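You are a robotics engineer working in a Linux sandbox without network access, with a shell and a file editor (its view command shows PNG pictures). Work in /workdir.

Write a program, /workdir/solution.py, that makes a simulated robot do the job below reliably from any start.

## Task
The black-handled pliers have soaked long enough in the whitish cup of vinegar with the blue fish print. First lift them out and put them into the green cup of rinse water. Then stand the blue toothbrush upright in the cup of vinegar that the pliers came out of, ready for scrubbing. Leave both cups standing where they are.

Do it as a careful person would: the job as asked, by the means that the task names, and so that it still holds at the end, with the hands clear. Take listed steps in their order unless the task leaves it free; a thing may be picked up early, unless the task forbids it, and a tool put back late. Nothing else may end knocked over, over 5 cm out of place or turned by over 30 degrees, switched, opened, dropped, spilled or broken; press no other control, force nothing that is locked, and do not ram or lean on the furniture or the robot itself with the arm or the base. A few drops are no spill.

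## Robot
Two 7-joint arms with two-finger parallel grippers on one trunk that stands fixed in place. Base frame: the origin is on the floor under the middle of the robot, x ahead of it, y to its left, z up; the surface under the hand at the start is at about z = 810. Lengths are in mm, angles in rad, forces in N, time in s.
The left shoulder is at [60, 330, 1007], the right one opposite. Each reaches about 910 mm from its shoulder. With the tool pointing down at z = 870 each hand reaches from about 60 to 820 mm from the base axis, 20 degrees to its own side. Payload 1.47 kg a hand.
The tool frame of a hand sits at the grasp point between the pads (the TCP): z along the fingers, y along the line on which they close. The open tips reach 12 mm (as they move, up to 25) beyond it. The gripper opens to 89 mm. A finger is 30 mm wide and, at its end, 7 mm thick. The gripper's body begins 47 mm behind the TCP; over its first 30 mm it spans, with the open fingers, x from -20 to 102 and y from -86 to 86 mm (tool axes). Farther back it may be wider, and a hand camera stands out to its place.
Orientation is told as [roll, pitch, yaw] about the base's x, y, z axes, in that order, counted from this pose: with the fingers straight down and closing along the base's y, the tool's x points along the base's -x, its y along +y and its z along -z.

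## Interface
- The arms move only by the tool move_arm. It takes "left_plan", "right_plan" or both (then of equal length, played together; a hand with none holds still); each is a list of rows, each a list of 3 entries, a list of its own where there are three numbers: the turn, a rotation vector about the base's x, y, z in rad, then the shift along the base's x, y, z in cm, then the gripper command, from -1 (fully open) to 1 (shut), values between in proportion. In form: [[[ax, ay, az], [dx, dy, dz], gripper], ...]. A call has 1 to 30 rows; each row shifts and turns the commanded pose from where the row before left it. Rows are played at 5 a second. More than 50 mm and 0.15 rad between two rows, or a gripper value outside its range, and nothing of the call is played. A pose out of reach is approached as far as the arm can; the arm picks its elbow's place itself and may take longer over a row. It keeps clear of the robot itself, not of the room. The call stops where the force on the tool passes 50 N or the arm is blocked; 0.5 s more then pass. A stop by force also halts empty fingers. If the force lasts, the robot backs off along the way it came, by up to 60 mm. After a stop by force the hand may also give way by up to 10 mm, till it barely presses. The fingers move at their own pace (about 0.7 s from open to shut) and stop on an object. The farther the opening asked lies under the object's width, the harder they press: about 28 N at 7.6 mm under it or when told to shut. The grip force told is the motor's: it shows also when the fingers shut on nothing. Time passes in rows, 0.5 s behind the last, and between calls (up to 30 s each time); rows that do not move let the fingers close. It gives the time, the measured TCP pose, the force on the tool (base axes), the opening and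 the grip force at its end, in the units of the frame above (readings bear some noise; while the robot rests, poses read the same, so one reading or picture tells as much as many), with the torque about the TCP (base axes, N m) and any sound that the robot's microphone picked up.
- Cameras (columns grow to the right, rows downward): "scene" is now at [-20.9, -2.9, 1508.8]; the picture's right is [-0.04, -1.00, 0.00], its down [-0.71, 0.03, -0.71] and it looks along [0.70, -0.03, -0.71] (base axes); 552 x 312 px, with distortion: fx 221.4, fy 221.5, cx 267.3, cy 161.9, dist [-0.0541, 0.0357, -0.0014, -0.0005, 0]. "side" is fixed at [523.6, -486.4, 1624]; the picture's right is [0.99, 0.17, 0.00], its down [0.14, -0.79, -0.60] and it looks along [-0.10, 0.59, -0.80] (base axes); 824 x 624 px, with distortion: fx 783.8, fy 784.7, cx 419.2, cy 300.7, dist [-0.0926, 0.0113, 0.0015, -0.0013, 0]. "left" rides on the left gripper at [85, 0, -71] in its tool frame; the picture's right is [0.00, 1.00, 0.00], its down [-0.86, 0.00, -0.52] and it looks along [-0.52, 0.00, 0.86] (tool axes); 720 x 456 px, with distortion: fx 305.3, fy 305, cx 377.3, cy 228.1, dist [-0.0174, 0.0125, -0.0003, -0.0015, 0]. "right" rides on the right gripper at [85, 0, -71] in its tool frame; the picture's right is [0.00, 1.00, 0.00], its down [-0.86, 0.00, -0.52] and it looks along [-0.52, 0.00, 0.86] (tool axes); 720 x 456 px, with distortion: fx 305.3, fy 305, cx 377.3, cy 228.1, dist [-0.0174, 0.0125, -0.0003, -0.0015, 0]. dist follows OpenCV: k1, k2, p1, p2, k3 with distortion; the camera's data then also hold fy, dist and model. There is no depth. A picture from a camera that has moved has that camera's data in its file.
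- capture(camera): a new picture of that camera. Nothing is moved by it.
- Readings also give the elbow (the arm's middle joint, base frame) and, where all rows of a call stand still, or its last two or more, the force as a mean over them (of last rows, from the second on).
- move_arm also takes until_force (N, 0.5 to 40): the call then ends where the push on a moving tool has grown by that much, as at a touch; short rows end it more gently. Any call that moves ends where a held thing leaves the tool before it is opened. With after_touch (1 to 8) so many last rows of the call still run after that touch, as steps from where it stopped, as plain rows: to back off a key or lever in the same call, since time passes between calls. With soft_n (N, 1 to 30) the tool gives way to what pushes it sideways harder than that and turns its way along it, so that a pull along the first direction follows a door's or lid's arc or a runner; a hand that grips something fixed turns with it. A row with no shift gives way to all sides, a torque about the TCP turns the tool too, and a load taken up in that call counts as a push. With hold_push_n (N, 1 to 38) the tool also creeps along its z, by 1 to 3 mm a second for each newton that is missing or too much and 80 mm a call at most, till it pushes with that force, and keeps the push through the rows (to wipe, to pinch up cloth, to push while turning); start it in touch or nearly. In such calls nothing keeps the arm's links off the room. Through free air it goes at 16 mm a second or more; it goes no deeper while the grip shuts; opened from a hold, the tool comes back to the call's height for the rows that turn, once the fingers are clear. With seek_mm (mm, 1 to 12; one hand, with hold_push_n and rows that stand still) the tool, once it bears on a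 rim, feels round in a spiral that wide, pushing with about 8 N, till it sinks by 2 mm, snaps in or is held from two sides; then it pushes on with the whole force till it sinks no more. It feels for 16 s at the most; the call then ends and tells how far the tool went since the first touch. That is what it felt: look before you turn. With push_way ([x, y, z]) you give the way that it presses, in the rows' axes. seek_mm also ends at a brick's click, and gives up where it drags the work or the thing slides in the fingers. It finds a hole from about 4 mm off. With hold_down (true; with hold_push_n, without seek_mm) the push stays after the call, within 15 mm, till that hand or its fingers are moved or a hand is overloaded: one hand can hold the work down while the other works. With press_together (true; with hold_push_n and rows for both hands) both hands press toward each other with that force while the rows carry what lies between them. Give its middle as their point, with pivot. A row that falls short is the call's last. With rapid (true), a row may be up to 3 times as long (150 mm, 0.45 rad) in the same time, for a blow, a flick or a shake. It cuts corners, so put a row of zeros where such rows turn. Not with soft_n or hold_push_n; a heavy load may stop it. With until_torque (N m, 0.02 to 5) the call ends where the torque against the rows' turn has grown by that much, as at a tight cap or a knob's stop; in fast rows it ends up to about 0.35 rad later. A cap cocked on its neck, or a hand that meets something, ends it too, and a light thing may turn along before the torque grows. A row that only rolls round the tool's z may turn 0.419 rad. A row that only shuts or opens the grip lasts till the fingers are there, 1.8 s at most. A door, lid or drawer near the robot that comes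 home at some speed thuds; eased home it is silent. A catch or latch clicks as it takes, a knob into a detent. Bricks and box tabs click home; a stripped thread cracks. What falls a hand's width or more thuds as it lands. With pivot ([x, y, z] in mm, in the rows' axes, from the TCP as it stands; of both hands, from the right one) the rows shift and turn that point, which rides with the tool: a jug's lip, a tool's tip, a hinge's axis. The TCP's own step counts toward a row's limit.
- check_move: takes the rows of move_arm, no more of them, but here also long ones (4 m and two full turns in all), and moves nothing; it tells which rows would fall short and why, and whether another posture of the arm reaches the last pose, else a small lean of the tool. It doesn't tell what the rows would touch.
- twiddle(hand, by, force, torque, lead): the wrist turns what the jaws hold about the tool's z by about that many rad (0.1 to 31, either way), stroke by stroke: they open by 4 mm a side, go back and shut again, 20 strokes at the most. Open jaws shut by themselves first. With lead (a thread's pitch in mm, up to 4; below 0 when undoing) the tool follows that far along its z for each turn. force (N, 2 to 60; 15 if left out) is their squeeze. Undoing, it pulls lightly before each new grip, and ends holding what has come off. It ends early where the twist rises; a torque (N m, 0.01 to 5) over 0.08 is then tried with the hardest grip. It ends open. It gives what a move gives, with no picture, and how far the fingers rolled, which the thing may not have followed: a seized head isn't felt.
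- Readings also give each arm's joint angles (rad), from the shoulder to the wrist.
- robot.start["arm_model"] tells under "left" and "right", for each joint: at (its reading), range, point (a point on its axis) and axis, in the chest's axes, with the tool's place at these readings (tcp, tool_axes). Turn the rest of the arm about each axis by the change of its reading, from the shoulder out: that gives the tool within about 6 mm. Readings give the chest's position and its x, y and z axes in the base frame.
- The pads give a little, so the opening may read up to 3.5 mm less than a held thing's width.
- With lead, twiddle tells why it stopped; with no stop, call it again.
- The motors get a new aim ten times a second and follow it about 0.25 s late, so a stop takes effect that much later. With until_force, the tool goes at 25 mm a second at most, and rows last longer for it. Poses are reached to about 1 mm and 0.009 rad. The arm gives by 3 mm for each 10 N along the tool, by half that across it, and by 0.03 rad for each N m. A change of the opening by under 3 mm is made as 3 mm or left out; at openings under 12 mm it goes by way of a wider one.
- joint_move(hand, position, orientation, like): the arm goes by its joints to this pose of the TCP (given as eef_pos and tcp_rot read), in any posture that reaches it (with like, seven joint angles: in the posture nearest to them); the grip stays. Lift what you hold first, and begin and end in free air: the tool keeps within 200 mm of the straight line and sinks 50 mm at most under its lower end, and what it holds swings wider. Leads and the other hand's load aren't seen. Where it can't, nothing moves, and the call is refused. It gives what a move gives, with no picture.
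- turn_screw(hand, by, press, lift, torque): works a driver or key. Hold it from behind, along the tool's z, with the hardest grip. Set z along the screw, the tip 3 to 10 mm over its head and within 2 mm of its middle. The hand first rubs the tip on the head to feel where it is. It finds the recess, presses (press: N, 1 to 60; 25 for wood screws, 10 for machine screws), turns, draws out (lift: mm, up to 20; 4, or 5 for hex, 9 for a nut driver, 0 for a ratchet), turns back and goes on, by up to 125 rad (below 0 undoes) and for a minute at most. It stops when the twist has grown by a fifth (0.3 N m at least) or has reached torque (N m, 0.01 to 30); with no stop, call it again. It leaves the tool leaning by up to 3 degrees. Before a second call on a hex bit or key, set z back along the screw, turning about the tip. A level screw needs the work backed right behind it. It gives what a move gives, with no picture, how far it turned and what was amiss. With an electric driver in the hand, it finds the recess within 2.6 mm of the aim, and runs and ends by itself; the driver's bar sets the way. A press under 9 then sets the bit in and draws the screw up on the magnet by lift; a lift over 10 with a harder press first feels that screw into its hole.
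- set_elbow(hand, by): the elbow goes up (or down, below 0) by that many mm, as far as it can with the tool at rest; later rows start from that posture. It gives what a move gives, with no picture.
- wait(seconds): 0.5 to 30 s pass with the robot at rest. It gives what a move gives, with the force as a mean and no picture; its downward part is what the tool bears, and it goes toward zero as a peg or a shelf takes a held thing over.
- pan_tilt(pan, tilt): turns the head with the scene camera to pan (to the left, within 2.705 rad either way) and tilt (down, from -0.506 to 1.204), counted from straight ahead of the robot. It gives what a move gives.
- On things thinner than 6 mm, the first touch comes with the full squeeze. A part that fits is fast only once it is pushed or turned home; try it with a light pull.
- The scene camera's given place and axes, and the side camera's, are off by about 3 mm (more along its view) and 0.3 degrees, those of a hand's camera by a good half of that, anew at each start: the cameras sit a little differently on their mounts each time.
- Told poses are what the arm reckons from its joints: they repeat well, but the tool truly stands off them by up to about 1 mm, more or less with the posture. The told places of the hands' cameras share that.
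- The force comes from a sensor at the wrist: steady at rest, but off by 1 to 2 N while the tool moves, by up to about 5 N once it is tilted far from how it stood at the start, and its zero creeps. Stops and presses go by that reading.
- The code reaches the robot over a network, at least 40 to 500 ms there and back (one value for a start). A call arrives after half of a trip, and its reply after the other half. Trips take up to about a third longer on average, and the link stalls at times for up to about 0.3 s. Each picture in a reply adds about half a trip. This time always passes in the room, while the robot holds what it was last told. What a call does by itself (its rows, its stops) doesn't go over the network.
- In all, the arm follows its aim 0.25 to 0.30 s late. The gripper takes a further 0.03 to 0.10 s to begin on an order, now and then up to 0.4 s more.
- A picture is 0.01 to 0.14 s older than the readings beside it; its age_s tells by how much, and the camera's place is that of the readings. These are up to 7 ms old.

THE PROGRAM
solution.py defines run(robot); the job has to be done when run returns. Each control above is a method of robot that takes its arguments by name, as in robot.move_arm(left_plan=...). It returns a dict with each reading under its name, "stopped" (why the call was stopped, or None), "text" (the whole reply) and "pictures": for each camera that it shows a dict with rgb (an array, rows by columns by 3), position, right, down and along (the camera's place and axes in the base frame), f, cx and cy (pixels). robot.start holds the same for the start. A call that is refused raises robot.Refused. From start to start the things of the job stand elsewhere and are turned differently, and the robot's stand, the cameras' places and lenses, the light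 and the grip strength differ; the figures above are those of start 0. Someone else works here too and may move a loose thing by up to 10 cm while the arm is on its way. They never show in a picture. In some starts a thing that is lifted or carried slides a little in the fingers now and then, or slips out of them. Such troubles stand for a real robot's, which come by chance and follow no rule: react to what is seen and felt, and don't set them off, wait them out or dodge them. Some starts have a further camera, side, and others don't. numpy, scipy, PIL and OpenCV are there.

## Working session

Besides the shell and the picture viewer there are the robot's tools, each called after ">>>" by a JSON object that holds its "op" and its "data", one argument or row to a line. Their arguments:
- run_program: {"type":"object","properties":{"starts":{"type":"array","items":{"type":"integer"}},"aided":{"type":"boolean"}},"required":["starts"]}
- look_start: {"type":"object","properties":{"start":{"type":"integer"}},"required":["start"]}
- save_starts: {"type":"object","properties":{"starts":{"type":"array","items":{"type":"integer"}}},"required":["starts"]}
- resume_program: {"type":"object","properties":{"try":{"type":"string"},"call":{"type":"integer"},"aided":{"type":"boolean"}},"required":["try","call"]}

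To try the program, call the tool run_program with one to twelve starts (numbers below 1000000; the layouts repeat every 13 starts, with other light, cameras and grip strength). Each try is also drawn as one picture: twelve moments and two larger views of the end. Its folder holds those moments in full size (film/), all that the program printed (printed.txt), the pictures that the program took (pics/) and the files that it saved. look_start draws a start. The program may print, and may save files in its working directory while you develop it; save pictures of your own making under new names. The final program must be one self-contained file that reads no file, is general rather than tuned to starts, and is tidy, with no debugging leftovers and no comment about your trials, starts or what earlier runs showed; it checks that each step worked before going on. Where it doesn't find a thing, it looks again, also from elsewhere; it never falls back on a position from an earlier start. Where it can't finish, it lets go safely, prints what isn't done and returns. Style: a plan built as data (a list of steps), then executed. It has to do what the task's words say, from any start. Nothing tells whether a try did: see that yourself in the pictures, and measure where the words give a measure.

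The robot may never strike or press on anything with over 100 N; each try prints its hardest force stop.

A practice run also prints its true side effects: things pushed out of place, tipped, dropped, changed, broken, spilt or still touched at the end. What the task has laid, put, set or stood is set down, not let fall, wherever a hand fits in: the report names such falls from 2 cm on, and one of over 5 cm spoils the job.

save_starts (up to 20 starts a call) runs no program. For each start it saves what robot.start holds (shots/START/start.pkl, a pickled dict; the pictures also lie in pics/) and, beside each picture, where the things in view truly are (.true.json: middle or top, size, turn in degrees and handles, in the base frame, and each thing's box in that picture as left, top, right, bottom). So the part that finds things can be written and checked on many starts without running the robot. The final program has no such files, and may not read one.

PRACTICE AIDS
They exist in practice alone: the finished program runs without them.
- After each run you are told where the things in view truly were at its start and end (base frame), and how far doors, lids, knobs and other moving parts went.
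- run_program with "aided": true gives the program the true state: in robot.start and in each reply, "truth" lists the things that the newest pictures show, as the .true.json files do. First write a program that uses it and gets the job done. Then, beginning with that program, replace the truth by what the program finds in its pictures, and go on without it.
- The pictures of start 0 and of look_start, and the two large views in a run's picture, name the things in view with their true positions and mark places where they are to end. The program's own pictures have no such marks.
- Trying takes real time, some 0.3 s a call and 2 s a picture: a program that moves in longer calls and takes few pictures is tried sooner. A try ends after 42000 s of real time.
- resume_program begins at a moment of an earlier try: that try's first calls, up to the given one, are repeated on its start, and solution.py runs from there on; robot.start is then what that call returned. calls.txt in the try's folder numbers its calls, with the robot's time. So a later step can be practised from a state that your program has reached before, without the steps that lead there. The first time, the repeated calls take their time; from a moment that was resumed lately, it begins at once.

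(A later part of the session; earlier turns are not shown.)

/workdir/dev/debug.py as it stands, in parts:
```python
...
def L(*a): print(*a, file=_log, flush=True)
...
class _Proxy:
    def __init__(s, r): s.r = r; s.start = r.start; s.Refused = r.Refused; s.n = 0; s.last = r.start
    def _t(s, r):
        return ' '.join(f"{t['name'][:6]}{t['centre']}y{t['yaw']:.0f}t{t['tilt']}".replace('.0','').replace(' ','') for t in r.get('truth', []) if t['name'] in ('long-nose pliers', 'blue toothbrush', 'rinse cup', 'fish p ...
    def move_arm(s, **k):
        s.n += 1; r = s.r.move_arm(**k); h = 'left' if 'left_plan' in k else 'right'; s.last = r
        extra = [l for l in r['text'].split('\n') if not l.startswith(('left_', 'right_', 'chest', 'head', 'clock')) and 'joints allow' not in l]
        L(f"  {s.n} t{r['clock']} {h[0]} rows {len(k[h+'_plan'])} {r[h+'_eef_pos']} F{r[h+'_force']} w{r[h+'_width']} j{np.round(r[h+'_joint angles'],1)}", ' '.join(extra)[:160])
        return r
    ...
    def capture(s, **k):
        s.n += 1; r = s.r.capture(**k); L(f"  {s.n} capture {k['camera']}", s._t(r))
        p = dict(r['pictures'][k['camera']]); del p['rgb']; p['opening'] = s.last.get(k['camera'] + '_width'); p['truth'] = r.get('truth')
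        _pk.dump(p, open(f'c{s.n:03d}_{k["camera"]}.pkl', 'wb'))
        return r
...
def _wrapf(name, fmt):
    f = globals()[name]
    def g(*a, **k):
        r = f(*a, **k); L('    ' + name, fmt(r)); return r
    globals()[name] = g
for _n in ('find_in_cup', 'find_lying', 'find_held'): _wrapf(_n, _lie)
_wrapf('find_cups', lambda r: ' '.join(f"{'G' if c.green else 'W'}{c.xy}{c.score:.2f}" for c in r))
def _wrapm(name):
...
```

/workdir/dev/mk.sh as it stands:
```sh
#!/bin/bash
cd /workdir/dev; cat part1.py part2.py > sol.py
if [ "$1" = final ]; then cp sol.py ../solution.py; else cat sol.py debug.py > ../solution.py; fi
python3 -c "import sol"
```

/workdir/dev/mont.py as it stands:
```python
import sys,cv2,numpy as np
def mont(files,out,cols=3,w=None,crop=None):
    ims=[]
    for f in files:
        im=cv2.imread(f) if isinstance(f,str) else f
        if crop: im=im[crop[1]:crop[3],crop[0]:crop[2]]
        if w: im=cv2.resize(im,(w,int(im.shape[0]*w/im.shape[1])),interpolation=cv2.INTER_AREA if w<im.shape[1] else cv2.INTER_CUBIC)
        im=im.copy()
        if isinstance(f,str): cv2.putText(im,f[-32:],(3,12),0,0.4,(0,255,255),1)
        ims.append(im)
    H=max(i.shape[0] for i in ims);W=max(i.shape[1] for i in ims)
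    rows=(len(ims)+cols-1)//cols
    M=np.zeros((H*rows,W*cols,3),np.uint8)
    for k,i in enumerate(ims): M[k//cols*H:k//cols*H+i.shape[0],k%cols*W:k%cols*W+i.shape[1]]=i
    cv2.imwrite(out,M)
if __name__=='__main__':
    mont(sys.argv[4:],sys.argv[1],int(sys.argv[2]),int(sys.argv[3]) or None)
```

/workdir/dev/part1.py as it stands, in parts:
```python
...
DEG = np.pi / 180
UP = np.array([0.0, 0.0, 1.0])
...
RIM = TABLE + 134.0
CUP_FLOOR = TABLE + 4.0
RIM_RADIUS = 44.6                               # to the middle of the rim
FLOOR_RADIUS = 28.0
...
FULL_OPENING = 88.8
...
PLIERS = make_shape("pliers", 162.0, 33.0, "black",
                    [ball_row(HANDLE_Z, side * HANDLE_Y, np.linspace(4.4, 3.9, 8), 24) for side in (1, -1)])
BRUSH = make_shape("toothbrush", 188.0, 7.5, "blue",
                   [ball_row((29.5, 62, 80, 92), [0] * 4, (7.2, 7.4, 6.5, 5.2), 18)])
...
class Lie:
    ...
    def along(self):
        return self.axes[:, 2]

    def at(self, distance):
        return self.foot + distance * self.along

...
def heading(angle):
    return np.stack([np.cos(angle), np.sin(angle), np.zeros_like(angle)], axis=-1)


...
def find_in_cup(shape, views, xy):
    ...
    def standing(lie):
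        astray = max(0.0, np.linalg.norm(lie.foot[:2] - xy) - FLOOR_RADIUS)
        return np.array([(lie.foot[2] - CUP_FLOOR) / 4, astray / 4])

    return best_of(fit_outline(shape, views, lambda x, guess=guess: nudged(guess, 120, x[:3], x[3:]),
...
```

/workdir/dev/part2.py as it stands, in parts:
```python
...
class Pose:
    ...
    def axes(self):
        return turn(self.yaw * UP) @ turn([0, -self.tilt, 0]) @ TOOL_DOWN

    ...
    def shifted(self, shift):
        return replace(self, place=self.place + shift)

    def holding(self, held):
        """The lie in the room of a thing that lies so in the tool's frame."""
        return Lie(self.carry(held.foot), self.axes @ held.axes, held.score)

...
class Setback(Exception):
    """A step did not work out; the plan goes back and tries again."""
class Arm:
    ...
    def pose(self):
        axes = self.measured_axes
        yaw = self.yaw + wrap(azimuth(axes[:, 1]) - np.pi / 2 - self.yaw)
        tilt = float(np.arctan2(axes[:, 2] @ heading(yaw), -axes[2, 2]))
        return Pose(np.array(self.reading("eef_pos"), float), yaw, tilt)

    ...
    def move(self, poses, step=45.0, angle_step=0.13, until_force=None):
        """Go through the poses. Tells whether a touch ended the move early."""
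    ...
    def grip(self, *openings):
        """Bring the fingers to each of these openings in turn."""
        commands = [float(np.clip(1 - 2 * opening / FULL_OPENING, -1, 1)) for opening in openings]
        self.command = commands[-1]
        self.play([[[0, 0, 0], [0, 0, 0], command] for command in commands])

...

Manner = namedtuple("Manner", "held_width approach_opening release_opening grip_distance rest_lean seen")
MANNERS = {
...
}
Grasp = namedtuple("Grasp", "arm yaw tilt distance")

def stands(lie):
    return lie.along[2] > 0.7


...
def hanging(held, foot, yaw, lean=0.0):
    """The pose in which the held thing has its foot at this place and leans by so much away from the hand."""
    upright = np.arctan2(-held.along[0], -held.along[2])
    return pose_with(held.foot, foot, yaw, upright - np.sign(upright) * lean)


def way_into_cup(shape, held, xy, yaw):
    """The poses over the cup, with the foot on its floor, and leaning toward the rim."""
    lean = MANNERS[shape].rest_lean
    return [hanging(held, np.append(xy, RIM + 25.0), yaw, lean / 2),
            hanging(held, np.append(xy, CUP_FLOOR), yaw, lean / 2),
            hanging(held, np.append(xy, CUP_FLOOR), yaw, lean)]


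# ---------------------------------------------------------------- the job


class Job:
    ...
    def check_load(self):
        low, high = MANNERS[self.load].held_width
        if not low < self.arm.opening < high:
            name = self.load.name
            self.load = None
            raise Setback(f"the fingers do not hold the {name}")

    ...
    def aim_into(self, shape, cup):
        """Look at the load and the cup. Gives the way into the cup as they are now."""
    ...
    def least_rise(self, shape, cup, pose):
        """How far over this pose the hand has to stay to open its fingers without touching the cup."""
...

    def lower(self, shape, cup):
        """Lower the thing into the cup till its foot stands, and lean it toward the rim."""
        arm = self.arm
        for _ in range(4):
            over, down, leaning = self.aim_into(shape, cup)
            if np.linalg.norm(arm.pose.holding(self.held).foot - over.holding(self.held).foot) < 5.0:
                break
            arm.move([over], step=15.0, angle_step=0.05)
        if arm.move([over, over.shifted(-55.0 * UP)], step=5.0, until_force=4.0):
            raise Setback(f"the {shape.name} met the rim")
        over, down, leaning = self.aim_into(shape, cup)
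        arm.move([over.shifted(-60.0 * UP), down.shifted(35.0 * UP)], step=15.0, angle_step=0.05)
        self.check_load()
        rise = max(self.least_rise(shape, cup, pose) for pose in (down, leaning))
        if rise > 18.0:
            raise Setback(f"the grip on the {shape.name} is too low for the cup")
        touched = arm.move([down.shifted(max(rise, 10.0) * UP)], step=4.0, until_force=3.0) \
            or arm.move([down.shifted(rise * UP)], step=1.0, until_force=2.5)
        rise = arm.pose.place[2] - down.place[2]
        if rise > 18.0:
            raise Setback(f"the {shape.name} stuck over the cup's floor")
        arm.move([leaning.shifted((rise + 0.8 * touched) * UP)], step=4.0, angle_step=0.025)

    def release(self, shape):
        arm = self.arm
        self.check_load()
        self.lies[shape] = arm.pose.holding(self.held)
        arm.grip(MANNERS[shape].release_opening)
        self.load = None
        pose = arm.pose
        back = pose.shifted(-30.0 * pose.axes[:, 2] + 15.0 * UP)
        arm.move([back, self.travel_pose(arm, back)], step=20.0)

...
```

```bash
cd /workdir; cat runs/009_start0/log.txt | cut -c1-220
```

```text
== survey
    find_cups W[606.7 159.6]0.71 G[ 563.7 -142.4]0.59
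    find_in_cup foot[602.6 150.5 812.9] lean 13 az 42 s0.65
    find_lying foot[354.  -23.4 815. ] lean 90 az 13 s0.87
== find pliers
  2 t7.3 r rows 27 [258.6, -480.7, 1200.8] F[-0.3, 0.2, 0.2] w88.8 j[ 0.1 -0.9 -0.4  2.  -0.1  1.8 -0.8] 
  4 t13.4 l rows 27 [524.8, 176.8, 1053.0] F[-0.1, 0.2, 0.0] w88.8 j[ 0.5 -0.4 -0.2  2.5 -0.3  0.3  0.2] 
  5 capture left long-n[622,154,889]y-155t70 rinse[567,-144,877]y76t0 bluet[448,-2,818]y13t0 fishp[611,160,877]y-90t0
    find_cups W[610.9 159.4]0.80
    find_in_cup foot[599.  152.6 812.1] lean 16 az 28 s0.71
== approach pliers rinse
  7 t16.8 l rows 10 [631.7, 168.7, 1032.1] F[0.2, -0.1, 0.3] w88.8 j[ 0.4  0.2  0.   1.7 -0.4  1.   1. ] 
   grasp left 206 -23 141.0
== take pliers
  8 capture left long-n[622,154,889]y-155t70 rinse[567,-144,877]y76t0 bluet[448,-2,818]y13t0 fishp[611,160,877]y-90t0
    find_cups W[611.9 160.4]0.93
    find_in_cup foot[591.1 158.3 812.1] lean 20 az 17 s0.63
  9 t18.6 l rows 3 [635.9, 172.6, 1003.6] F[0.2, 0.0, 0.2] w88.8 j[ 0.3  0.2  0.   1.8 -0.4  0.9  0.9] 
  10 capture left long-n[622,154,889]y-155t70 rinse[567,-144,877]y76t0 bluet[448,-2,818]y13t0 fishp[611,160,877]y-90t0
    find_cups W[611.8 160. ]0.95
    find_in_cup foot[591.2 158.3 813.2] lean 20 az 17 s0.69
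  11 t21.1 l rows 7 [635.1, 171.5, 970.8] F[0.3, -0.1, 0.3] w88.8 j[ 0.4  0.2 -0.   1.9 -0.4  0.8  1. ] 
  12 capture left long-n[622,154,889]y-155t70 rinse[567,-144,877]y76t0 bluet[448,-2,818]y13t0 fishp[611,160,877]y-90t0
    find_cups W[611.5 160.2]0.93
    find_in_cup foot[591.4 159.5 813.6] lean 19 az 16 s0.71
  13 t24.2 l rows 8 [635.0, 171.2, 971.1] F[0.4, -0.2, 0.4] w61.9 j[ 0.4  0.2 -0.   1.9 -0.4  0.8  1. ] 
  14 t25.1 l rows 1 [635.0, 171.2, 971.1] F[0.4, -0.3, 0.5] w61.9 j[ 0.4  0.2 -0.   1.9 -0.4  0.8  1. ] 
== lift pliers
  15 t26.5 l rows 4 [643.6, 173.8, 994.3] F[-0.5, 0.2, -1.0] w61.6 j[ 0.3  0.2 -0.   1.8 -0.4  0.9  0.9] 
  16 t28.7 l rows 8 [616.1, 155.1, 1129.3] F[0.5, 0.0, -1.8] w61.6 j[ 0.4  0.   0.   1.8 -0.6  1.   1.1] 
  17 capture left long-n[631,151,1045]y32t92 rinse[567,-144,877]y76t0 bluet[448,-2,818]y13t0 fishp[614,160,877]y-88t0
    find_held foot[627.3 168.6 962.6] lean 4 az -111 s0.64
== carry pliers rinse
  19 t32.8 l rows 14 [562.1, -152.3, 1136.4] F[0.0, -0.1, -1.4] w61.6 j[ 0.5  0.4  0.3  1.3 -0.2  1.   0.1] 
   entry 137 -31
== lower pliers rinse
  20 capture left long-n[556,-160,1051]y132t85 rinse[567,-144,877]y76t0 bluet[448,-2,818]y13t0 fishp[614,160,877]y-88t0
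    find_held foot[ 563.8 -142.9  968.4] lean 5 az -76 s0.64
    find_cups G[ 567.3 -145.1]0.71
  21 t36.7 l rows 14 [566.6, -154.4, 1082.4] F[-0.1, 0.1, -1.5] w61.6 j[ 0.6  0.4  0.2  1.4 -0.1  0.8  0.1] 
  22 capture left long-n[561,-161,996]y128t85 rinse[567,-144,877]y76t0 bluet[448,-2,818]y13t0 fishp[614,160,877]y-88t0
    find_held foot[ 567.6 -143.7  912.3] lean 5 az -76 s0.66
    find_cups G[ 567.2 -145.1]0.69
  23 t39.0 l rows 6 [565.1, -155.9, 1018.5] F[-0.1, -0.2, -1.2] w61.6 j[ 0.6  0.4  0.2  1.6 -0.2  0.6  0.1] 
  24 t41.0 l rows 7 [566.5, -154.9, 994.2] F[0.4, 0.5, -0.8] w61.6 j[ 0.6  0.4  0.2  1.6 -0.2  0.6  0.1] 
  25 t45.5 l rows 19 [566.8, -155.2, 978.9] F[0.1, 0.1, 0.5] w61.6 j[ 0.6  0.5  0.2  1.6 -0.2  0.5  0.1] stopped in row 19 (left hand): the force on the tool changed by as much as was asked; the commanded pose now lies o
  26 t47.0 l rows 4 [574.9, -164.2, 977.9] F[0.3, 0.5, -0.6] w61.6 j[ 0.6  0.5  0.2  1.5 -0.2  0.7  0.1] 
== release pliers
  27 t48.0 l rows 1 [574.5, -164.6, 978.4] F[-0.2, 0.2, 0.1] w79.5 j[ 0.6  0.5  0.2  1.5 -0.2  0.7  0.1] 
  28 t49.8 l rows 5 [565.5, -155.8, 1059.4] F[0.3, -0.2, -0.2] w79.5 j[ 0.6  0.5  0.2  1.4 -0.1  0.9  0.1] 
== check_stands pliers rinse
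  30 t54.3 l rows 18 [259.5, 479.8, 1200.1] F[0.1, -0.2, -0.1] w79.5 j[ 0.2 -1.  -0.5  2.  -0.2  1.8 -0.7] 
  32 t57.4 r rows 12 [489.8, -174.0, 1053.1] F[-0.4, -0.1, 0.3] w88.8 j[ 0.2 -0.5  0.2  2.6  0.3  0.3 -0.2] 
  33 capture right long-n[567,-167,892]y140t78 rinse[563,-150,877]y82t0 bluet[448,-2,818]y13t0 fishp[614,160,877]y-88t0
    find_cups G[ 562.  -149.7]0.73
    find_in_cup foot[ 569.2 -145.   814.1] lean 10 az -65 s0.73
== find toothbrush
  35 t60.1 r rows 7 [369.1, -59.2, 985.8] F[-0.9, 0.3, 0.0] w88.8 j[ 0.6 -0.6  0.2  2.9  0.4  0.1 -0.3] 
  36 capture right long-n[567,-167,892]y140t78 rinse[563,-150,877]y82t0 bluet[448,-2,818]y13t0 fishp[614,160,877]y-88t0
    find_cups 
    find_cups G[ 560.7 -148.2]0.91
    find_lying foot[355.4 -22.8 815. ] lean 90 az 13 s0.87
== approach toothbrush vinegar
  38 t64.4 r rows 14 [260.9, -480.0, 1200.0] F[-0.4, 0.2, -0.1] w88.8 j[ 0.2 -0.9 -0.5  2.  -0.2  1.8 -0.7] 
  39 t65.7 l rows 1 [259.7, 479.4, 1200.3] F[0.3, 0.0, 0.3] w30.0 j[ 0.2 -1.  -0.5  2.  -0.2  1.8 -0.7] 
  41 t71.6 l rows 25 [501.8, 11.9, 900.0] F[-0.2, 0.1, 0.6] w30.0 j[ 1.   0.8 -0.8  1.3  0.8  1.8 -2.8] 
   grasp left 13 -30 150.0
== take toothbrush
  42 capture left long-n[567,-167,892]y140t78 rinse[563,-150,877]y82t0 bluet[448,-2,818]y13t0 fishp[614,160,877]y-88t0
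    find_cups 
    find_cups 
    find_lying foot[353.9 -23.6 815. ] lean 90 az 13 s0.87
  43 t73.3 l rows 4 [499.8, 10.2, 861.9] F[0.2, 0.4, 0.6] w30.0 j[ 1.   0.8 -0.8  1.3  0.8  1.7 -2.8] 
  44 capture left long-n[567,-167,892]y140t78 rinse[563,-150,877]y82t0 bluet[448,-2,818]y13t0 fishp[614,160,877]y-88t0
    find_cups 
    find_cups 
    find_lying foot[353.7 -23.5 815. ] lean 90 az 13 s0.86
  45 t75.0 l rows 3 [499.5, 9.5, 845.4] F[0.2, 0.2, 0.4] w30.0 j[ 1.   0.9 -0.8  1.4  0.8  1.7 -2.8] 
  46 t77.7 l rows 9 [499.4, 9.3, 838.9] F[0.1, 0.4, 0.5] w30.0 j[ 1.   0.9 -0.8  1.4  0.8  1.7 -2.8] stopped in row 9 (left hand): the force on the tool changed by as much as was asked; the commanded pose now lies on the
  47 t78.5 l rows 1 [499.5, 9.0, 839.9] F[0.2, 0.2, 0.2] w30.0 j[ 1.   0.9 -0.8  1.4  0.8  1.7 -2.8] 
  48 capture left long-n[567,-167,892]y140t78 rinse[563,-150,877]y82t0 bluet[448,-2,818]y13t0 fishp[614,160,877]y-88t0
    find_cups 
    find_cups 
    find_lying foot[353.5 -23.7 815. ] lean 90 az 13 s0.86
  49 t81.1 l rows 6 [499.5, 9.2, 839.8] F[0.5, 0.2, 0.1] w9.5 j[ 1.   0.9 -0.8  1.4  0.8  1.7 -2.8] 
  50 t82.0 l rows 1 [499.5, 9.2, 839.8] F[0.3, 0.3, 0.2] w9.5 j[ 1.   0.9 -0.8  1.4  0.8  1.7 -2.8] 
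== lift toothbrush
  51 t83.0 l rows 2 [499.1, 9.8, 854.8] F[0.2, 0.2, -0.1] w9.5 j[ 1.   0.8 -0.8  1.4  0.8  1.7 -2.8] 
  52 t84.2 l rows 3 [500.0, 8.7, 900.0] F[0.0, 0.3, 0.1] w9.5 j[ 1.   0.8 -0.8  1.3  0.8  1.7 -2.7] 
  53 capture left long-n[567,-167,892]y140t78 rinse[563,-150,877]y82t0 bluet[448,-3,879]y13t1 fishp[614,160,877]y-88t0
    find_held foot[355.5 -24.1 877.1] lean 90 az 13 s0.86
== carry toothbrush vinegar
  55 t89.7 l rows 22 [604.7, 160.7, 1118.9] F[0.5, 0.0, -0.2] w9.5 j[ 1.4 -0.4 -1.   2.2 -1.2  0.6 -2. ] 
   entry -2 54
== lower toothbrush vinegar
  56 capture left long-n[567,-167,892]y140t78 rinse[563,-150,877]y82t0 bluet[621,160,1064]y0t83 fishp[614,160,877]y-88t0
    find_held foot[613.1 159.6 967.6] lean 5 az 2 s0.88
    find_cups 
  57 capture right long-n[567,-167,892]y140t78 rinse[563,-150,877]y82t0 bluet[620,160,1064]y0t83 fishp[614,160,877]y-88t0
    find_cups 
== watch vinegar
  59 t93.5 r rows 12 [446.7, -149.5, 1174.5] F[-1.1, 0.7, 0.4] w88.8 j[ 1.2 -1.  -0.7  2.6  0.5  0.3 -1.2] 
  60 capture right long-n[567,-167,892]y140t78 rinse[563,-150,877]y82t0 bluet[621,161,1064]y1t83 fishp[614,160,877]y-88t0
    find_cups W[609.2 159.7]0.80
  61 t97.0 l rows 13 [604.3, 160.7, 1065.3] F[0.2, 0.1, -0.2] w9.5 j[ 1.4 -0.3 -1.1  2.2 -1.3  0.4 -1.8] 
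  62 capture left long-n[567,-167,892]y140t78 rinse[563,-150,877]y82t0 bluet[619,160,1010]y0t82 fishp[614,160,877]y-88t0
    find_held foot[610.6 159.7 913.9] lean 6 az 2 s0.86
    find_cups W[611.6 160. ]0.81
  63 t99.2 l rows 6 [607.4, 160.9, 999.9] F[0.2, 0.1, -0.1] w9.5 j[ 1.4 -0.  -1.1  2.2 -1.5  0.2 -1.6] 
  64 t101.3 l rows 7 [606.8, 160.7, 975.7] F[0.2, 0.3, -0.2] w9.5 j[ 1.4  0.1 -1.2  2.2 -1.6  0.1 -1.4] 
  65 t105.2 l rows 16 [607.1, 161.1, 962.3] F[0.3, 0.0, 0.3] w9.5 j[ 1.4  0.2 -1.2  2.2 -1.7  0.  -1.2] stopped in row 16 (left hand): the force on the tool changed by as much as was asked; the commanded pose now lies on
  66 t106.9 l rows 5 [624.0, 159.5, 963.2] F[0.2, 0.0, -0.5] w9.5 j[ 1.1  0.1 -0.9  2.2 -0.9  0.1 -2. ] 
== release toothbrush
  67 t108.0 l rows 1 [624.1, 159.4, 963.2] F[-0.1, -0.3, -0.2] w34.4 j[ 1.1  0.1 -0.9  2.2 -0.9  0.1 -2. ] 
  68 t110.0 l rows 7 [603.1, 160.2, 1069.5] F[0.0, -0.1, -0.5] w34.4 j[ 1.2 -0.2 -0.8  2.2 -0.9  0.4 -2.2] 
== check_stands toothbrush vinegar
  70 t113.2 r rows 12 [259.3, -479.4, 1199.4] F[-0.2, 0.2, 0.1] w88.8 j[ 0.2 -0.9 -0.5  2.  -0.2  1.8 -0.7] 
  72 t119.9 l rows 30 [533.8, 184.0, 1067.6] F[0.0, 0.1, -0.6] w34.4 j[ 0.7 -0.4 -0.4  2.4 -0.2  0.4  0.1] 
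  73 t121.0 l rows 2 [532.5, 184.0, 1054.2] F[0.1, -0.3, -0.4] w34.4 j[ 0.6 -0.4 -0.3  2.5 -0.4  0.3  0.3] 
  74 capture left long-n[567,-167,892]y140t78 rinse[563,-150,877]y82t0 bluet[623,160,899]y0t62 fishp[614,160,877]y-88t0
    find_cups W[613.7 159.4]0.88
    find_in_cup foot[643.9 154.3 814.6] lean 34 az 172 s0.72
== clear_hands
  76 t124.5 l rows 12 [260.0, 479.7, 1199.5] F[0.1, 0.0, -0.2] w34.4 j[ 0.5 -1.1 -0.5  2.  -0.4  1.8 -0.5] 
```

View /workdir/runs/009_start0/film.png

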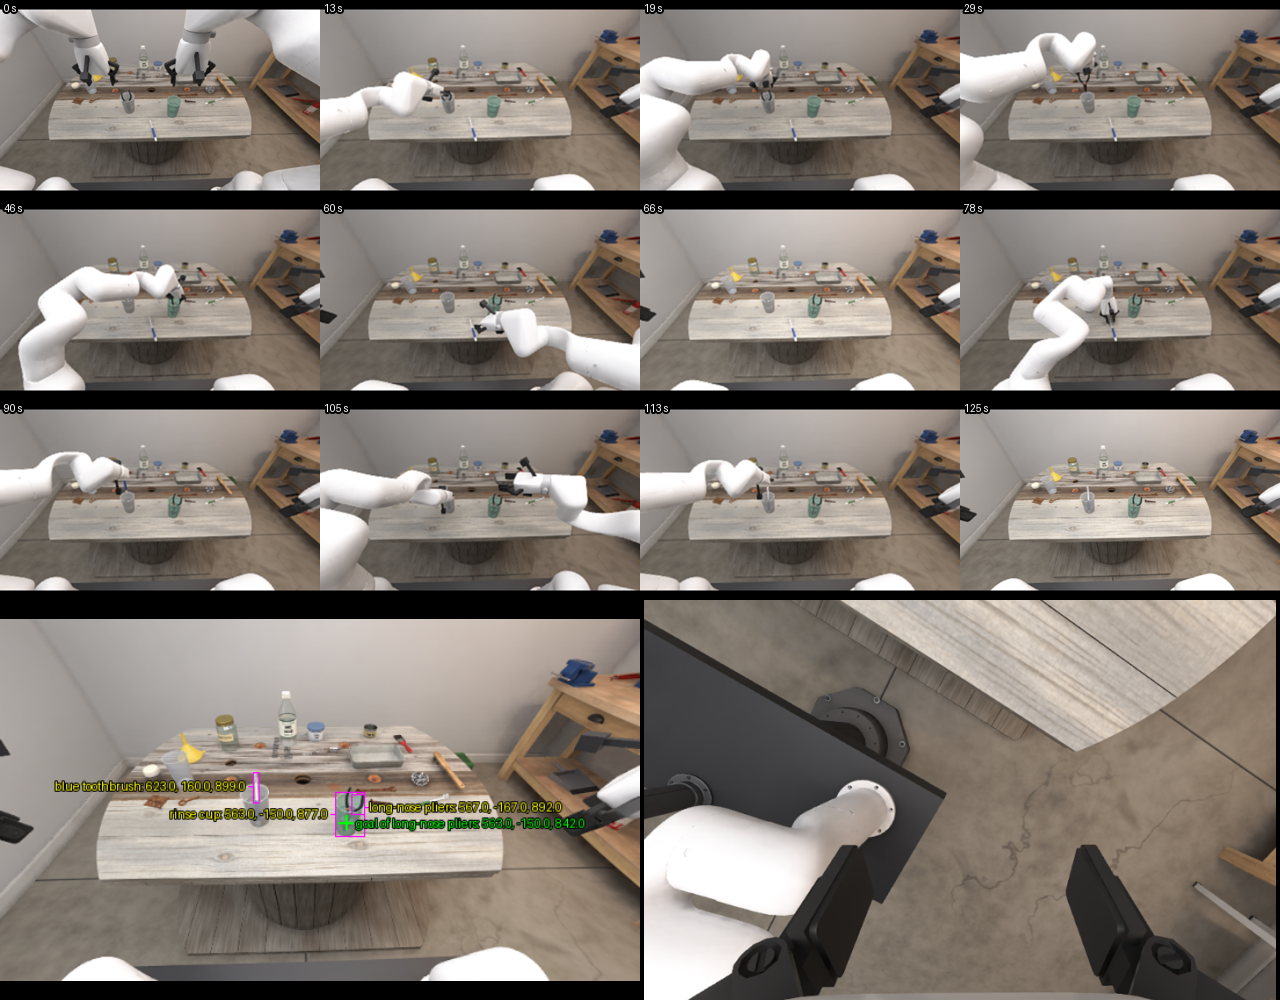

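```bash
cd /workdir; ls runs/009_start0/pics/*.png | tail -12; python3 dev/mont.py /tmp/a.png 2 720 $(ls runs/009_start0/pics/*.png | tail -7 | grep -v right | tail -6)
```

```text
runs/009_start0/pics/028_left.png
runs/009_start0/pics/041_right.png
runs/009_start0/pics/045_right.png
runs/009_start0/pics/053_left.png
runs/009_start0/pics/055_left.png
runs/009_start0/pics/060_left.png
runs/009_start0/pics/066_left.png
runs/009_start0/pics/070_left.png
runs/009_start0/pics/071_right.png
runs/009_start0/pics/074_right.png
runs/009_start0/pics/077_left.png
runs/009_start0/pics/092_left.png
```

View /tmp/a.png

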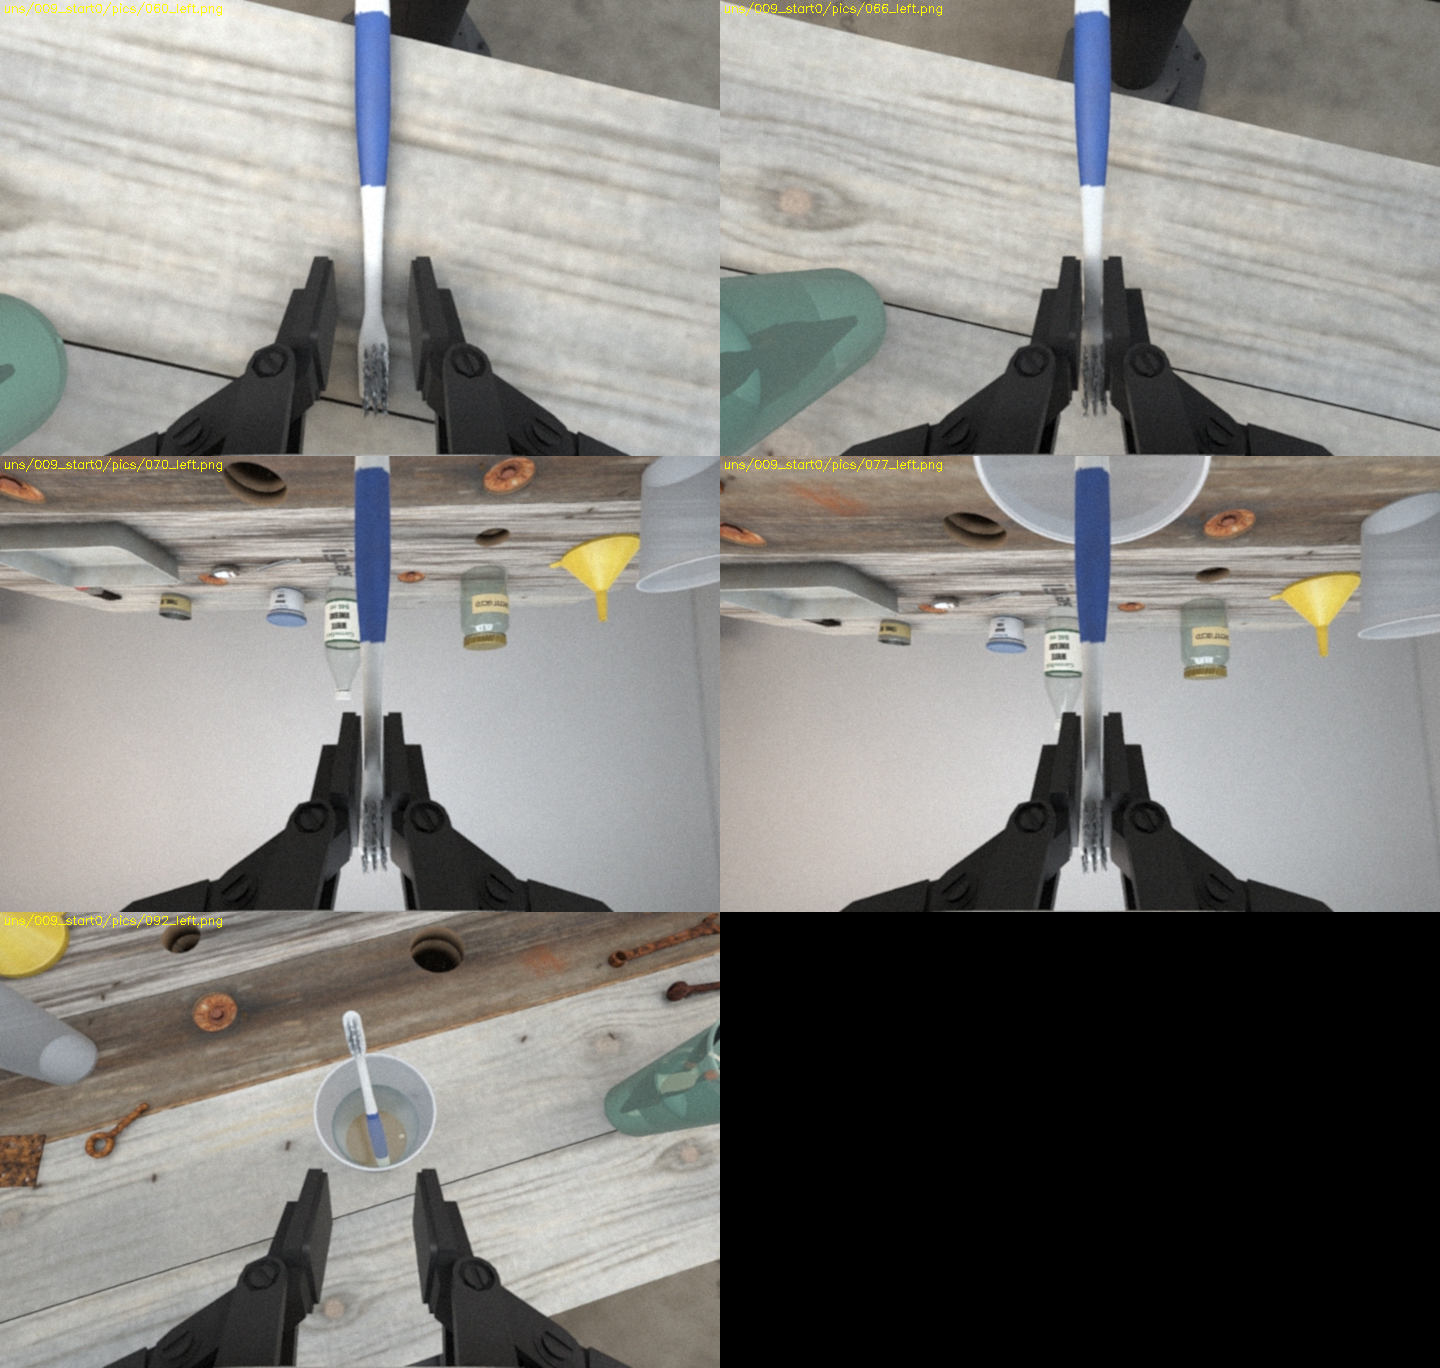

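```bash
cd /workdir; cat > solution.py <<'E'
import numpy as np
def T(r): return [(t['name'][:6],t['centre'],t['yaw'],t['tilt'],t['foot_top_z']) for t in r['truth'] if t['name'] in ('blue toothbrush','fish print cup')]
def run(robot):
    print(T(robot.capture(camera='right')))
    for w in (13,17,22,34):
        r=robot.move_arm(left_plan=[[[0,0,0],[0,0,0],1-2*w/88.8]])
        print(w,r['left_force'],r['left_width'],T(r))
    for i in range(3):
        r=robot.wait(seconds=2); print(T(r))
    r=robot.move_arm(left_plan=[[[0,0,0],[-1.2,0,1.6],1-2*34/88.8]]*2); print(T(r))
    r=robot.move_arm(left_plan=[[[0,0,0],[0,0,2],1-2*34/88.8]]*3); print(T(r))
    r=robot.wait(seconds=10); print(T(r))
E
```

```text
(no output)
```

>>> {"op": "resume_program", "data": {
  "try": "009_start0",
  "call": 66,
  "aided": true
}}

```text
start 0: the program ran to its end; ended at 132 s after 11 calls; force stops 0; side effects: none; picture: runs/010_start0/film.png
truly, at the start (base frame, mm): long-nose pliers middle [622.0, 154.0, 889.0], turned -155.0 degrees; rinse cup middle [567.0, -144.0, 877.0], turned 76.0 degrees; blue toothbrush middle [448.0, -2.0, 818.0], turned 13.0 degrees; pliers handle middle [613.0, 178.0, 893.0], turned to -0.0 degrees (shut 0.0, open 42.0); fish print cup middle [611.0, 160.0, 877.0], turned -90.0 degrees
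truly, at the end (base frame, mm): long-nose pliers middle [567.0, -167.0, 892.0], turned 140.0 degrees; rinse cup middle [563.0, -150.0, 877.0], turned 82.0 degrees; blue toothbrush middle [624.0, 162.0, 899.0], turned -5.0 degrees; fish print cup middle [614.0, 160.0, 877.0], turned -88.0 degrees; pliers handle middle [586.0, -150.0, 896.0], turned to -0.0 degrees (shut 0.0, open 42.0); dry leaf scrap middle [828.0, 274.0, 811.0], turned -90.0 degrees; eye bolt middle [720.0, 450.0, 814.0], turned -60.0 degrees
truly, parts that move: pliers handle turns from 0 (shut) to 42 (open) degrees: -0 at the start, -0 to -0 on the way, -0 at the end
[('blue t', [631.0, 160.0, 907.0], -2.0, 75, [814.0, 1001.0]), ('fish p', [614.0, 160.0, 877.0], -88.0, 0, [810.0, 944.0])]
13 [0.0, 0.1, -0.4] 13.2 [('blue t', [628.0, 160.0, 902.0], -1.0, 65, [812.0, 991.0]), ('fish p', [614.0, 160.0, 877.0], -88.0, 0, [810.0, 944.0])]
17 [0.0, -0.2, -0.4] 17.1 [('blue t', [624.0, 163.0, 899.0], -5.0, 62, [811.0, 987.0]), ('fish p', [614.0, 160.0, 877.0], -88.0, 0, [810.0, 944.0])]
22 [0.2, -0.1, -0.2] 22.4 [('blue t', [624.0, 163.0, 899.0], -5.0, 62, [811.0, 987.0]), ('fish p', [614.0, 160.0, 877.0], -88.0, 0, [810.0, 944.0])]
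34 [0.0, -0.3, -0.3] 34.4 [('blue t', [624.0, 163.0, 899.0], -5.0, 62, [811.0, 987.0]), ('fish p', [614.0, 160.0, 877.0], -88.0, 0, [810.0, 944.0])]
[('blue t', [624.0, 163.0, 899.0], -5.0, 62, [811.0, 987.0]), ('fish p', [614.0, 160.0, 877.0], -88.0, 0, [810.0, 944.0])]
[('blue t', [624.0, 163.0, 899.0], -5.0, 62, [812.0, 987.0]), ('fish p', [614.0, 160.0, 877.0], -88.0, 0, [810.0, 944.0])]
[('blue t', [624.0, 162.0, 899.0], -5.0, 62, [812.0, 987.0]), ('fish p', [614.0, 160.0, 877.0], -88.0, 0, [810.0, 944.0])]
[('blue t', [624.0, 162.0, 899.0], -5.0, 62, [812.0, 987.0]), ('fish p', [614.0, 160.0, 877.0], -88.0, 0, [810.0, 944.0])]
[('blue t', [624.0, 162.0, 899.0], -5.0, 62, [812.0, 987.0]), ('fish p', [614.0, 160.0, 877.0], -88.0, 0, [810.0, 944.0])]
[('blue t', [624.0, 162.0, 899.0], -5.0, 62, [812.0, 987.0]), ('fish p', [614.0, 160.0, 877.0], -88.0, 0, [810.0, 944.0])]
```

```bash
cd /workdir; cat > solution.py <<'E'
import numpy as np
def T(r): return [(t['name'][:6],t['centre'],t['yaw'],t['tilt'],t['foot_top_z']) for t in r['truth'] if t['name'] in ('blue toothbrush','fish print cup')]
def run(robot):
    print(T(robot.capture(camera='right')))
    r=robot.move_arm(left_plan=[[[0,0,0],[1.0,0,-1.1],1]]*2); print(T(r))
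    r=robot.move_arm(left_plan=[[[0,0,0],[0,0,-0.1],1]]*22,until_force=2.5); print(r['left_eef_pos'],r['left_force'],r['stopped'],T(r))
    for w in (13,17,34):
        r=robot.move_arm(left_plan=[[[0,0,0],[0,0,0],1-2*w/88.8]])
        print(w,r['left_force'],r['left_width'],T(r))
    r=robot.move_arm(left_plan=[[[0,0,0],[-1.2,0,1.6],1-2*34/88.8]]*2); print(T(r))
    r=robot.move_arm(left_plan=[[[0,0,0],[0,0,2],1-2*34/88.8]]*3); print(T(r))
    for i in range(4):
        r=robot.wait(seconds=15); print(T(r))
E
```

```text
(no output)
```

>>> {"op": "resume_program", "data": {
  "try": "009_start0",
  "call": 63,
  "aided": true
}}

```text
start 0: the program ran to its end; ended at 173 s after 12 calls; force stops 0; side effects: none; picture: runs/011_start0/film.png
truly, at the start (base frame, mm): long-nose pliers middle [622.0, 154.0, 889.0], turned -155.0 degrees; rinse cup middle [567.0, -144.0, 877.0], turned 76.0 degrees; blue toothbrush middle [448.0, -2.0, 818.0], turned 13.0 degrees; pliers handle middle [613.0, 178.0, 893.0], turned to -0.0 degrees (shut 0.0, open 42.0); fish print cup middle [611.0, 160.0, 877.0], turned -90.0 degrees
truly, at the end (base frame, mm): long-nose pliers middle [567.0, -167.0, 892.0], turned 140.0 degrees; rinse cup middle [563.0, -150.0, 877.0], turned 82.0 degrees; blue toothbrush middle [643.0, 160.0, 907.0], turned -1.0 degrees; fish print cup middle [614.0, 160.0, 877.0], turned -88.0 degrees; pliers handle middle [586.0, -150.0, 896.0], turned to -0.0 degrees (shut 0.0, open 42.0); dry leaf scrap middle [828.0, 274.0, 811.0], turned -90.0 degrees; eye bolt middle [720.0, 450.0, 814.0], turned -60.0 degrees; plain cup middle [831.0, 500.0, 877.0], turned -90.0 degrees
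truly, parts that move: pliers handle turns from 0 (shut) to 42 (open) degrees: -0 at the start, -0 to -0 on the way, -0 at the end
[('blue t', [621.0, 161.0, 945.0], -2.0, 82, [850.0, 1040.0]), ('fish p', [614.0, 160.0, 877.0], -88.0, 0, [810.0, 944.0])]
[('blue t', [642.0, 160.0, 923.0], -2.0, 82, [828.0, 1018.0]), ('fish p', [614.0, 160.0, 877.0], -88.0, 0, [810.0, 944.0])]
[627.7, 161.0, 962.3] [0.2, 0.0, -0.1] stopped in row 19 (left hand): the force on the tool changed by as much as was asked; the commanded pose now lies on the row's line, as far along as the tool got [('blue t', [641.0, 161.0, 908.0], -1.0, 81, [812.0, 1003.0]), ('fish p', [614.0, 160.0, 877.0], -88.0, 0, [810.0, 944.0])]
13 [-0.1, -0.3, -0.2] 13.2 [('blue t', [643.0, 160.0, 907.0], -1.0, 81, [812.0, 1002.0]), ('fish p', [614.0, 160.0, 877.0], -88.0, 0, [810.0, 944.0])]
17 [0.1, 0.1, -0.4] 17.1 [('blue t', [643.0, 160.0, 907.0], -1.0, 81, [812.0, 1002.0]), ('fish p', [614.0, 160.0, 877.0], -88.0, 0, [810.0, 944.0])]
34 [0.2, -0.1, -0.2] 34.4 [('blue t', [643.0, 160.0, 907.0], -1.0, 81, [812.0, 1002.0]), ('fish p', [614.0, 160.0, 877.0], -88.0, 0, [810.0, 944.0])]
[('blue t', [643.0, 160.0, 907.0], -1.0, 81, [812.0, 1002.0]), ('fish p', [614.0, 160.0, 877.0], -88.0, 0, [810.0, 944.0])]
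[('blue t', [643.0, 160.0, 907.0], -1.0, 81, [812.0, 1002.0]), ('fish p', [614.0, 160.0, 877.0], -88.0, 0, [810.0, 944.0])]
[('blue t', [643.0, 160.0, 907.0], -1.0, 81, [812.0, 1002.0]), ('fish p', [614.0, 160.0, 877.0], -88.0, 0, [810.0, 944.0])]
[('blue t', [643.0, 160.0, 907.0], -1.0, 81, [812.0, 1002.0]), ('fish p', [614.0, 160.0, 877.0], -88.0, 0, [810.0, 944.0])]
[('blue t', [643.0, 160.0, 907.0], -1.0, 81, [812.0, 1002.0]), ('fish p', [614.0, 160.0, 877.0], -88.0, 0, [810.0, 944.0])]
[('blue t', [643.0, 160.0, 907.0], -1.0, 81, [812.0, 1002.0]), ('fish p', [614.0, 160.0, 877.0], -88.0, 0, [810.0, 944.0])]
```

```bash
cd /workdir/dev; python3 - <<'E'
p=open('part2.py').read()
a=p.index('Manner = namedtuple'); b=p.index('Grasp = namedtuple')
p=p[:a]+'''Manner = namedtuple("Manner", "held_width approach_opening release_opening grip_distance lean foot_offset seen")
MANNERS = {
    PLIERS: Manner(held_width=(50.0, 73.0), approach_opening=FULL_OPENING, release_opening=80.0,
                   grip_distance=141.0, lean=7 * DEG, foot_offset=4.0, seen=0.4),
    BRUSH: Manner(held_width=(1.5, 18.0), approach_opening=30.0, release_opening=34.0,
                  grip_distance=150.0, lean=7 * DEG, foot_offset=14.0, seen=0.45),
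}
'''+p[b:]
a=p.index('def way_into_cup'); b=p.index('# ---------------------------------------------------------------- the job')
p=p[:a]+'''def way_into_cup(shape, held, xy, yaw):
    """The poses over the cup, just within it, and with the foot on its floor near the wall it is to lean on."""
    manner = MANNERS[shape]
    over = hanging(held, np.append(xy, RIM + 25.0), yaw, manner.lean)
    ahead, across = np.sign(over.tilt) * heading(yaw), over.axes[:, 1]
    askew = (RIM - CUP_FLOOR) * (over.holding(held).along @ across)
    offset = manner.foot_offset * ahead - np.clip(askew, -15.0, 15.0) * across
    return [over, over.shifted(-55.0 * UP), over.shifted(offset + (CUP_FLOOR - RIM - 25.0) * UP)]


'''+p[b:]
a=p.index('    def lower(self'); b=p.index('    def release(self')
p=p[:a]+'''    def lower(self, shape, cup):
        """Lower the thing into the cup till its foot stands."""
        arm = self.arm
        for _ in range(4):
            over, within, down = self.aim_into(shape, cup)
            if np.linalg.norm(arm.pose.holding(self.held).foot - over.holding(self.held).foot) < 5.0:
                break
            arm.move([over], step=15.0, angle_step=0.05)
        if arm.move([over, within], step=5.0, until_force=4.0):
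            raise Setback(f"the {shape.name} met the rim")
        over, within, down = self.aim_into(shape, cup)
        arm.move([down.shifted(35.0 * UP)], step=12.0, angle_step=0.05)
        self.check_load()
        rise = self.least_rise(shape, cup, down)
        if rise > 18.0:
            raise Setback(f"the grip on the {shape.name} is too low for the cup")
        if not arm.move([down.shifted(max(rise, 10.0) * UP)], step=4.0, until_force=3.0):
            arm.move([down.shifted(rise * UP)], step=1.0, until_force=2.5)
        if arm.pose.place[2] - down.place[2] > 18.0:
            raise Setback(f"the {shape.name} stuck over the cup's floor")

'''+p[b:]
p=p.replace('''        arm.grip(MANNERS[shape].release_opening)
        self.load = None''','''        arm.grip(arm.opening + 3.5, arm.opening + 7.0, MANNERS[shape].release_opening)
        self.load = None''')
open('part2.py','w').write(p)
p=open('part1.py').read()
p=p.replace('''        astray = max(0.0, np.linalg.norm(lie.foot[:2] - xy) - FLOOR_RADIUS)
        return np.array([(lie.foot[2] - CUP_FLOOR) / 4, astray / 4])
''','''        mouth = lie.at((RIM - lie.foot[2]) / max(lie.along[2], 0.3))
        astray = np.linalg.norm([lie.foot[:2] - xy, mouth[:2] - xy], axis=1) - (FLOOR_RADIUS, RIM_RADIUS)
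        return np.append(np.maximum(astray, 0.0), lie.foot[2] - CUP_FLOOR) / 4
''')
open('part1.py','w').write(p)
p=open('debug.py').read()
p=p.replace('''j{np.round(r[h+'_joint angles'],1)}", ' '.join(extra)[:160])''','''", s._c(r), ' '.join(extra)[:110])''')
p=p.replace('''    def move_arm(s''','''    def _c(s, r):
        o = []
        for t in r.get('truth', []):
            if t['name'] in ('long-nose pliers', 'blue toothbrush', 'rinse cup', 'fish print cup'):
                x = f"{t['name'][:4]}{t['centre']}y{t['yaw']:.0f}t{t['tilt']}".replace('.0','').replace(' ','')
                if s.seen.get(t['name']) != x: o.append(x)
                s.seen[t['name']] = x
        return ' '.join(o)
    def move_arm(s''',1)
p=p.replace("s.n = 0;","s.n = 0; s.seen = {};").replace('''capture {k['camera']}", s._t(r))''','''capture {k['camera']}", s._c(r))''')
p=p.replace("_wrapf('find_cups', lambda r: ' '.join(f\"{'G' if c.green else 'W'}{c.xy}{c.score:.2f}\" for c in r))","""_fc = find_cups
def find_cups(*a):
    r = _fc(*a)
    if r: L('    cups', ' '.join(f"{'G' if c.green else 'W'}{c.xy}{c.score:.2f}" for c in r))
    return r""")
open('debug.py','w').write(p)
E
./mk.sh
```

```text
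(no output)
```

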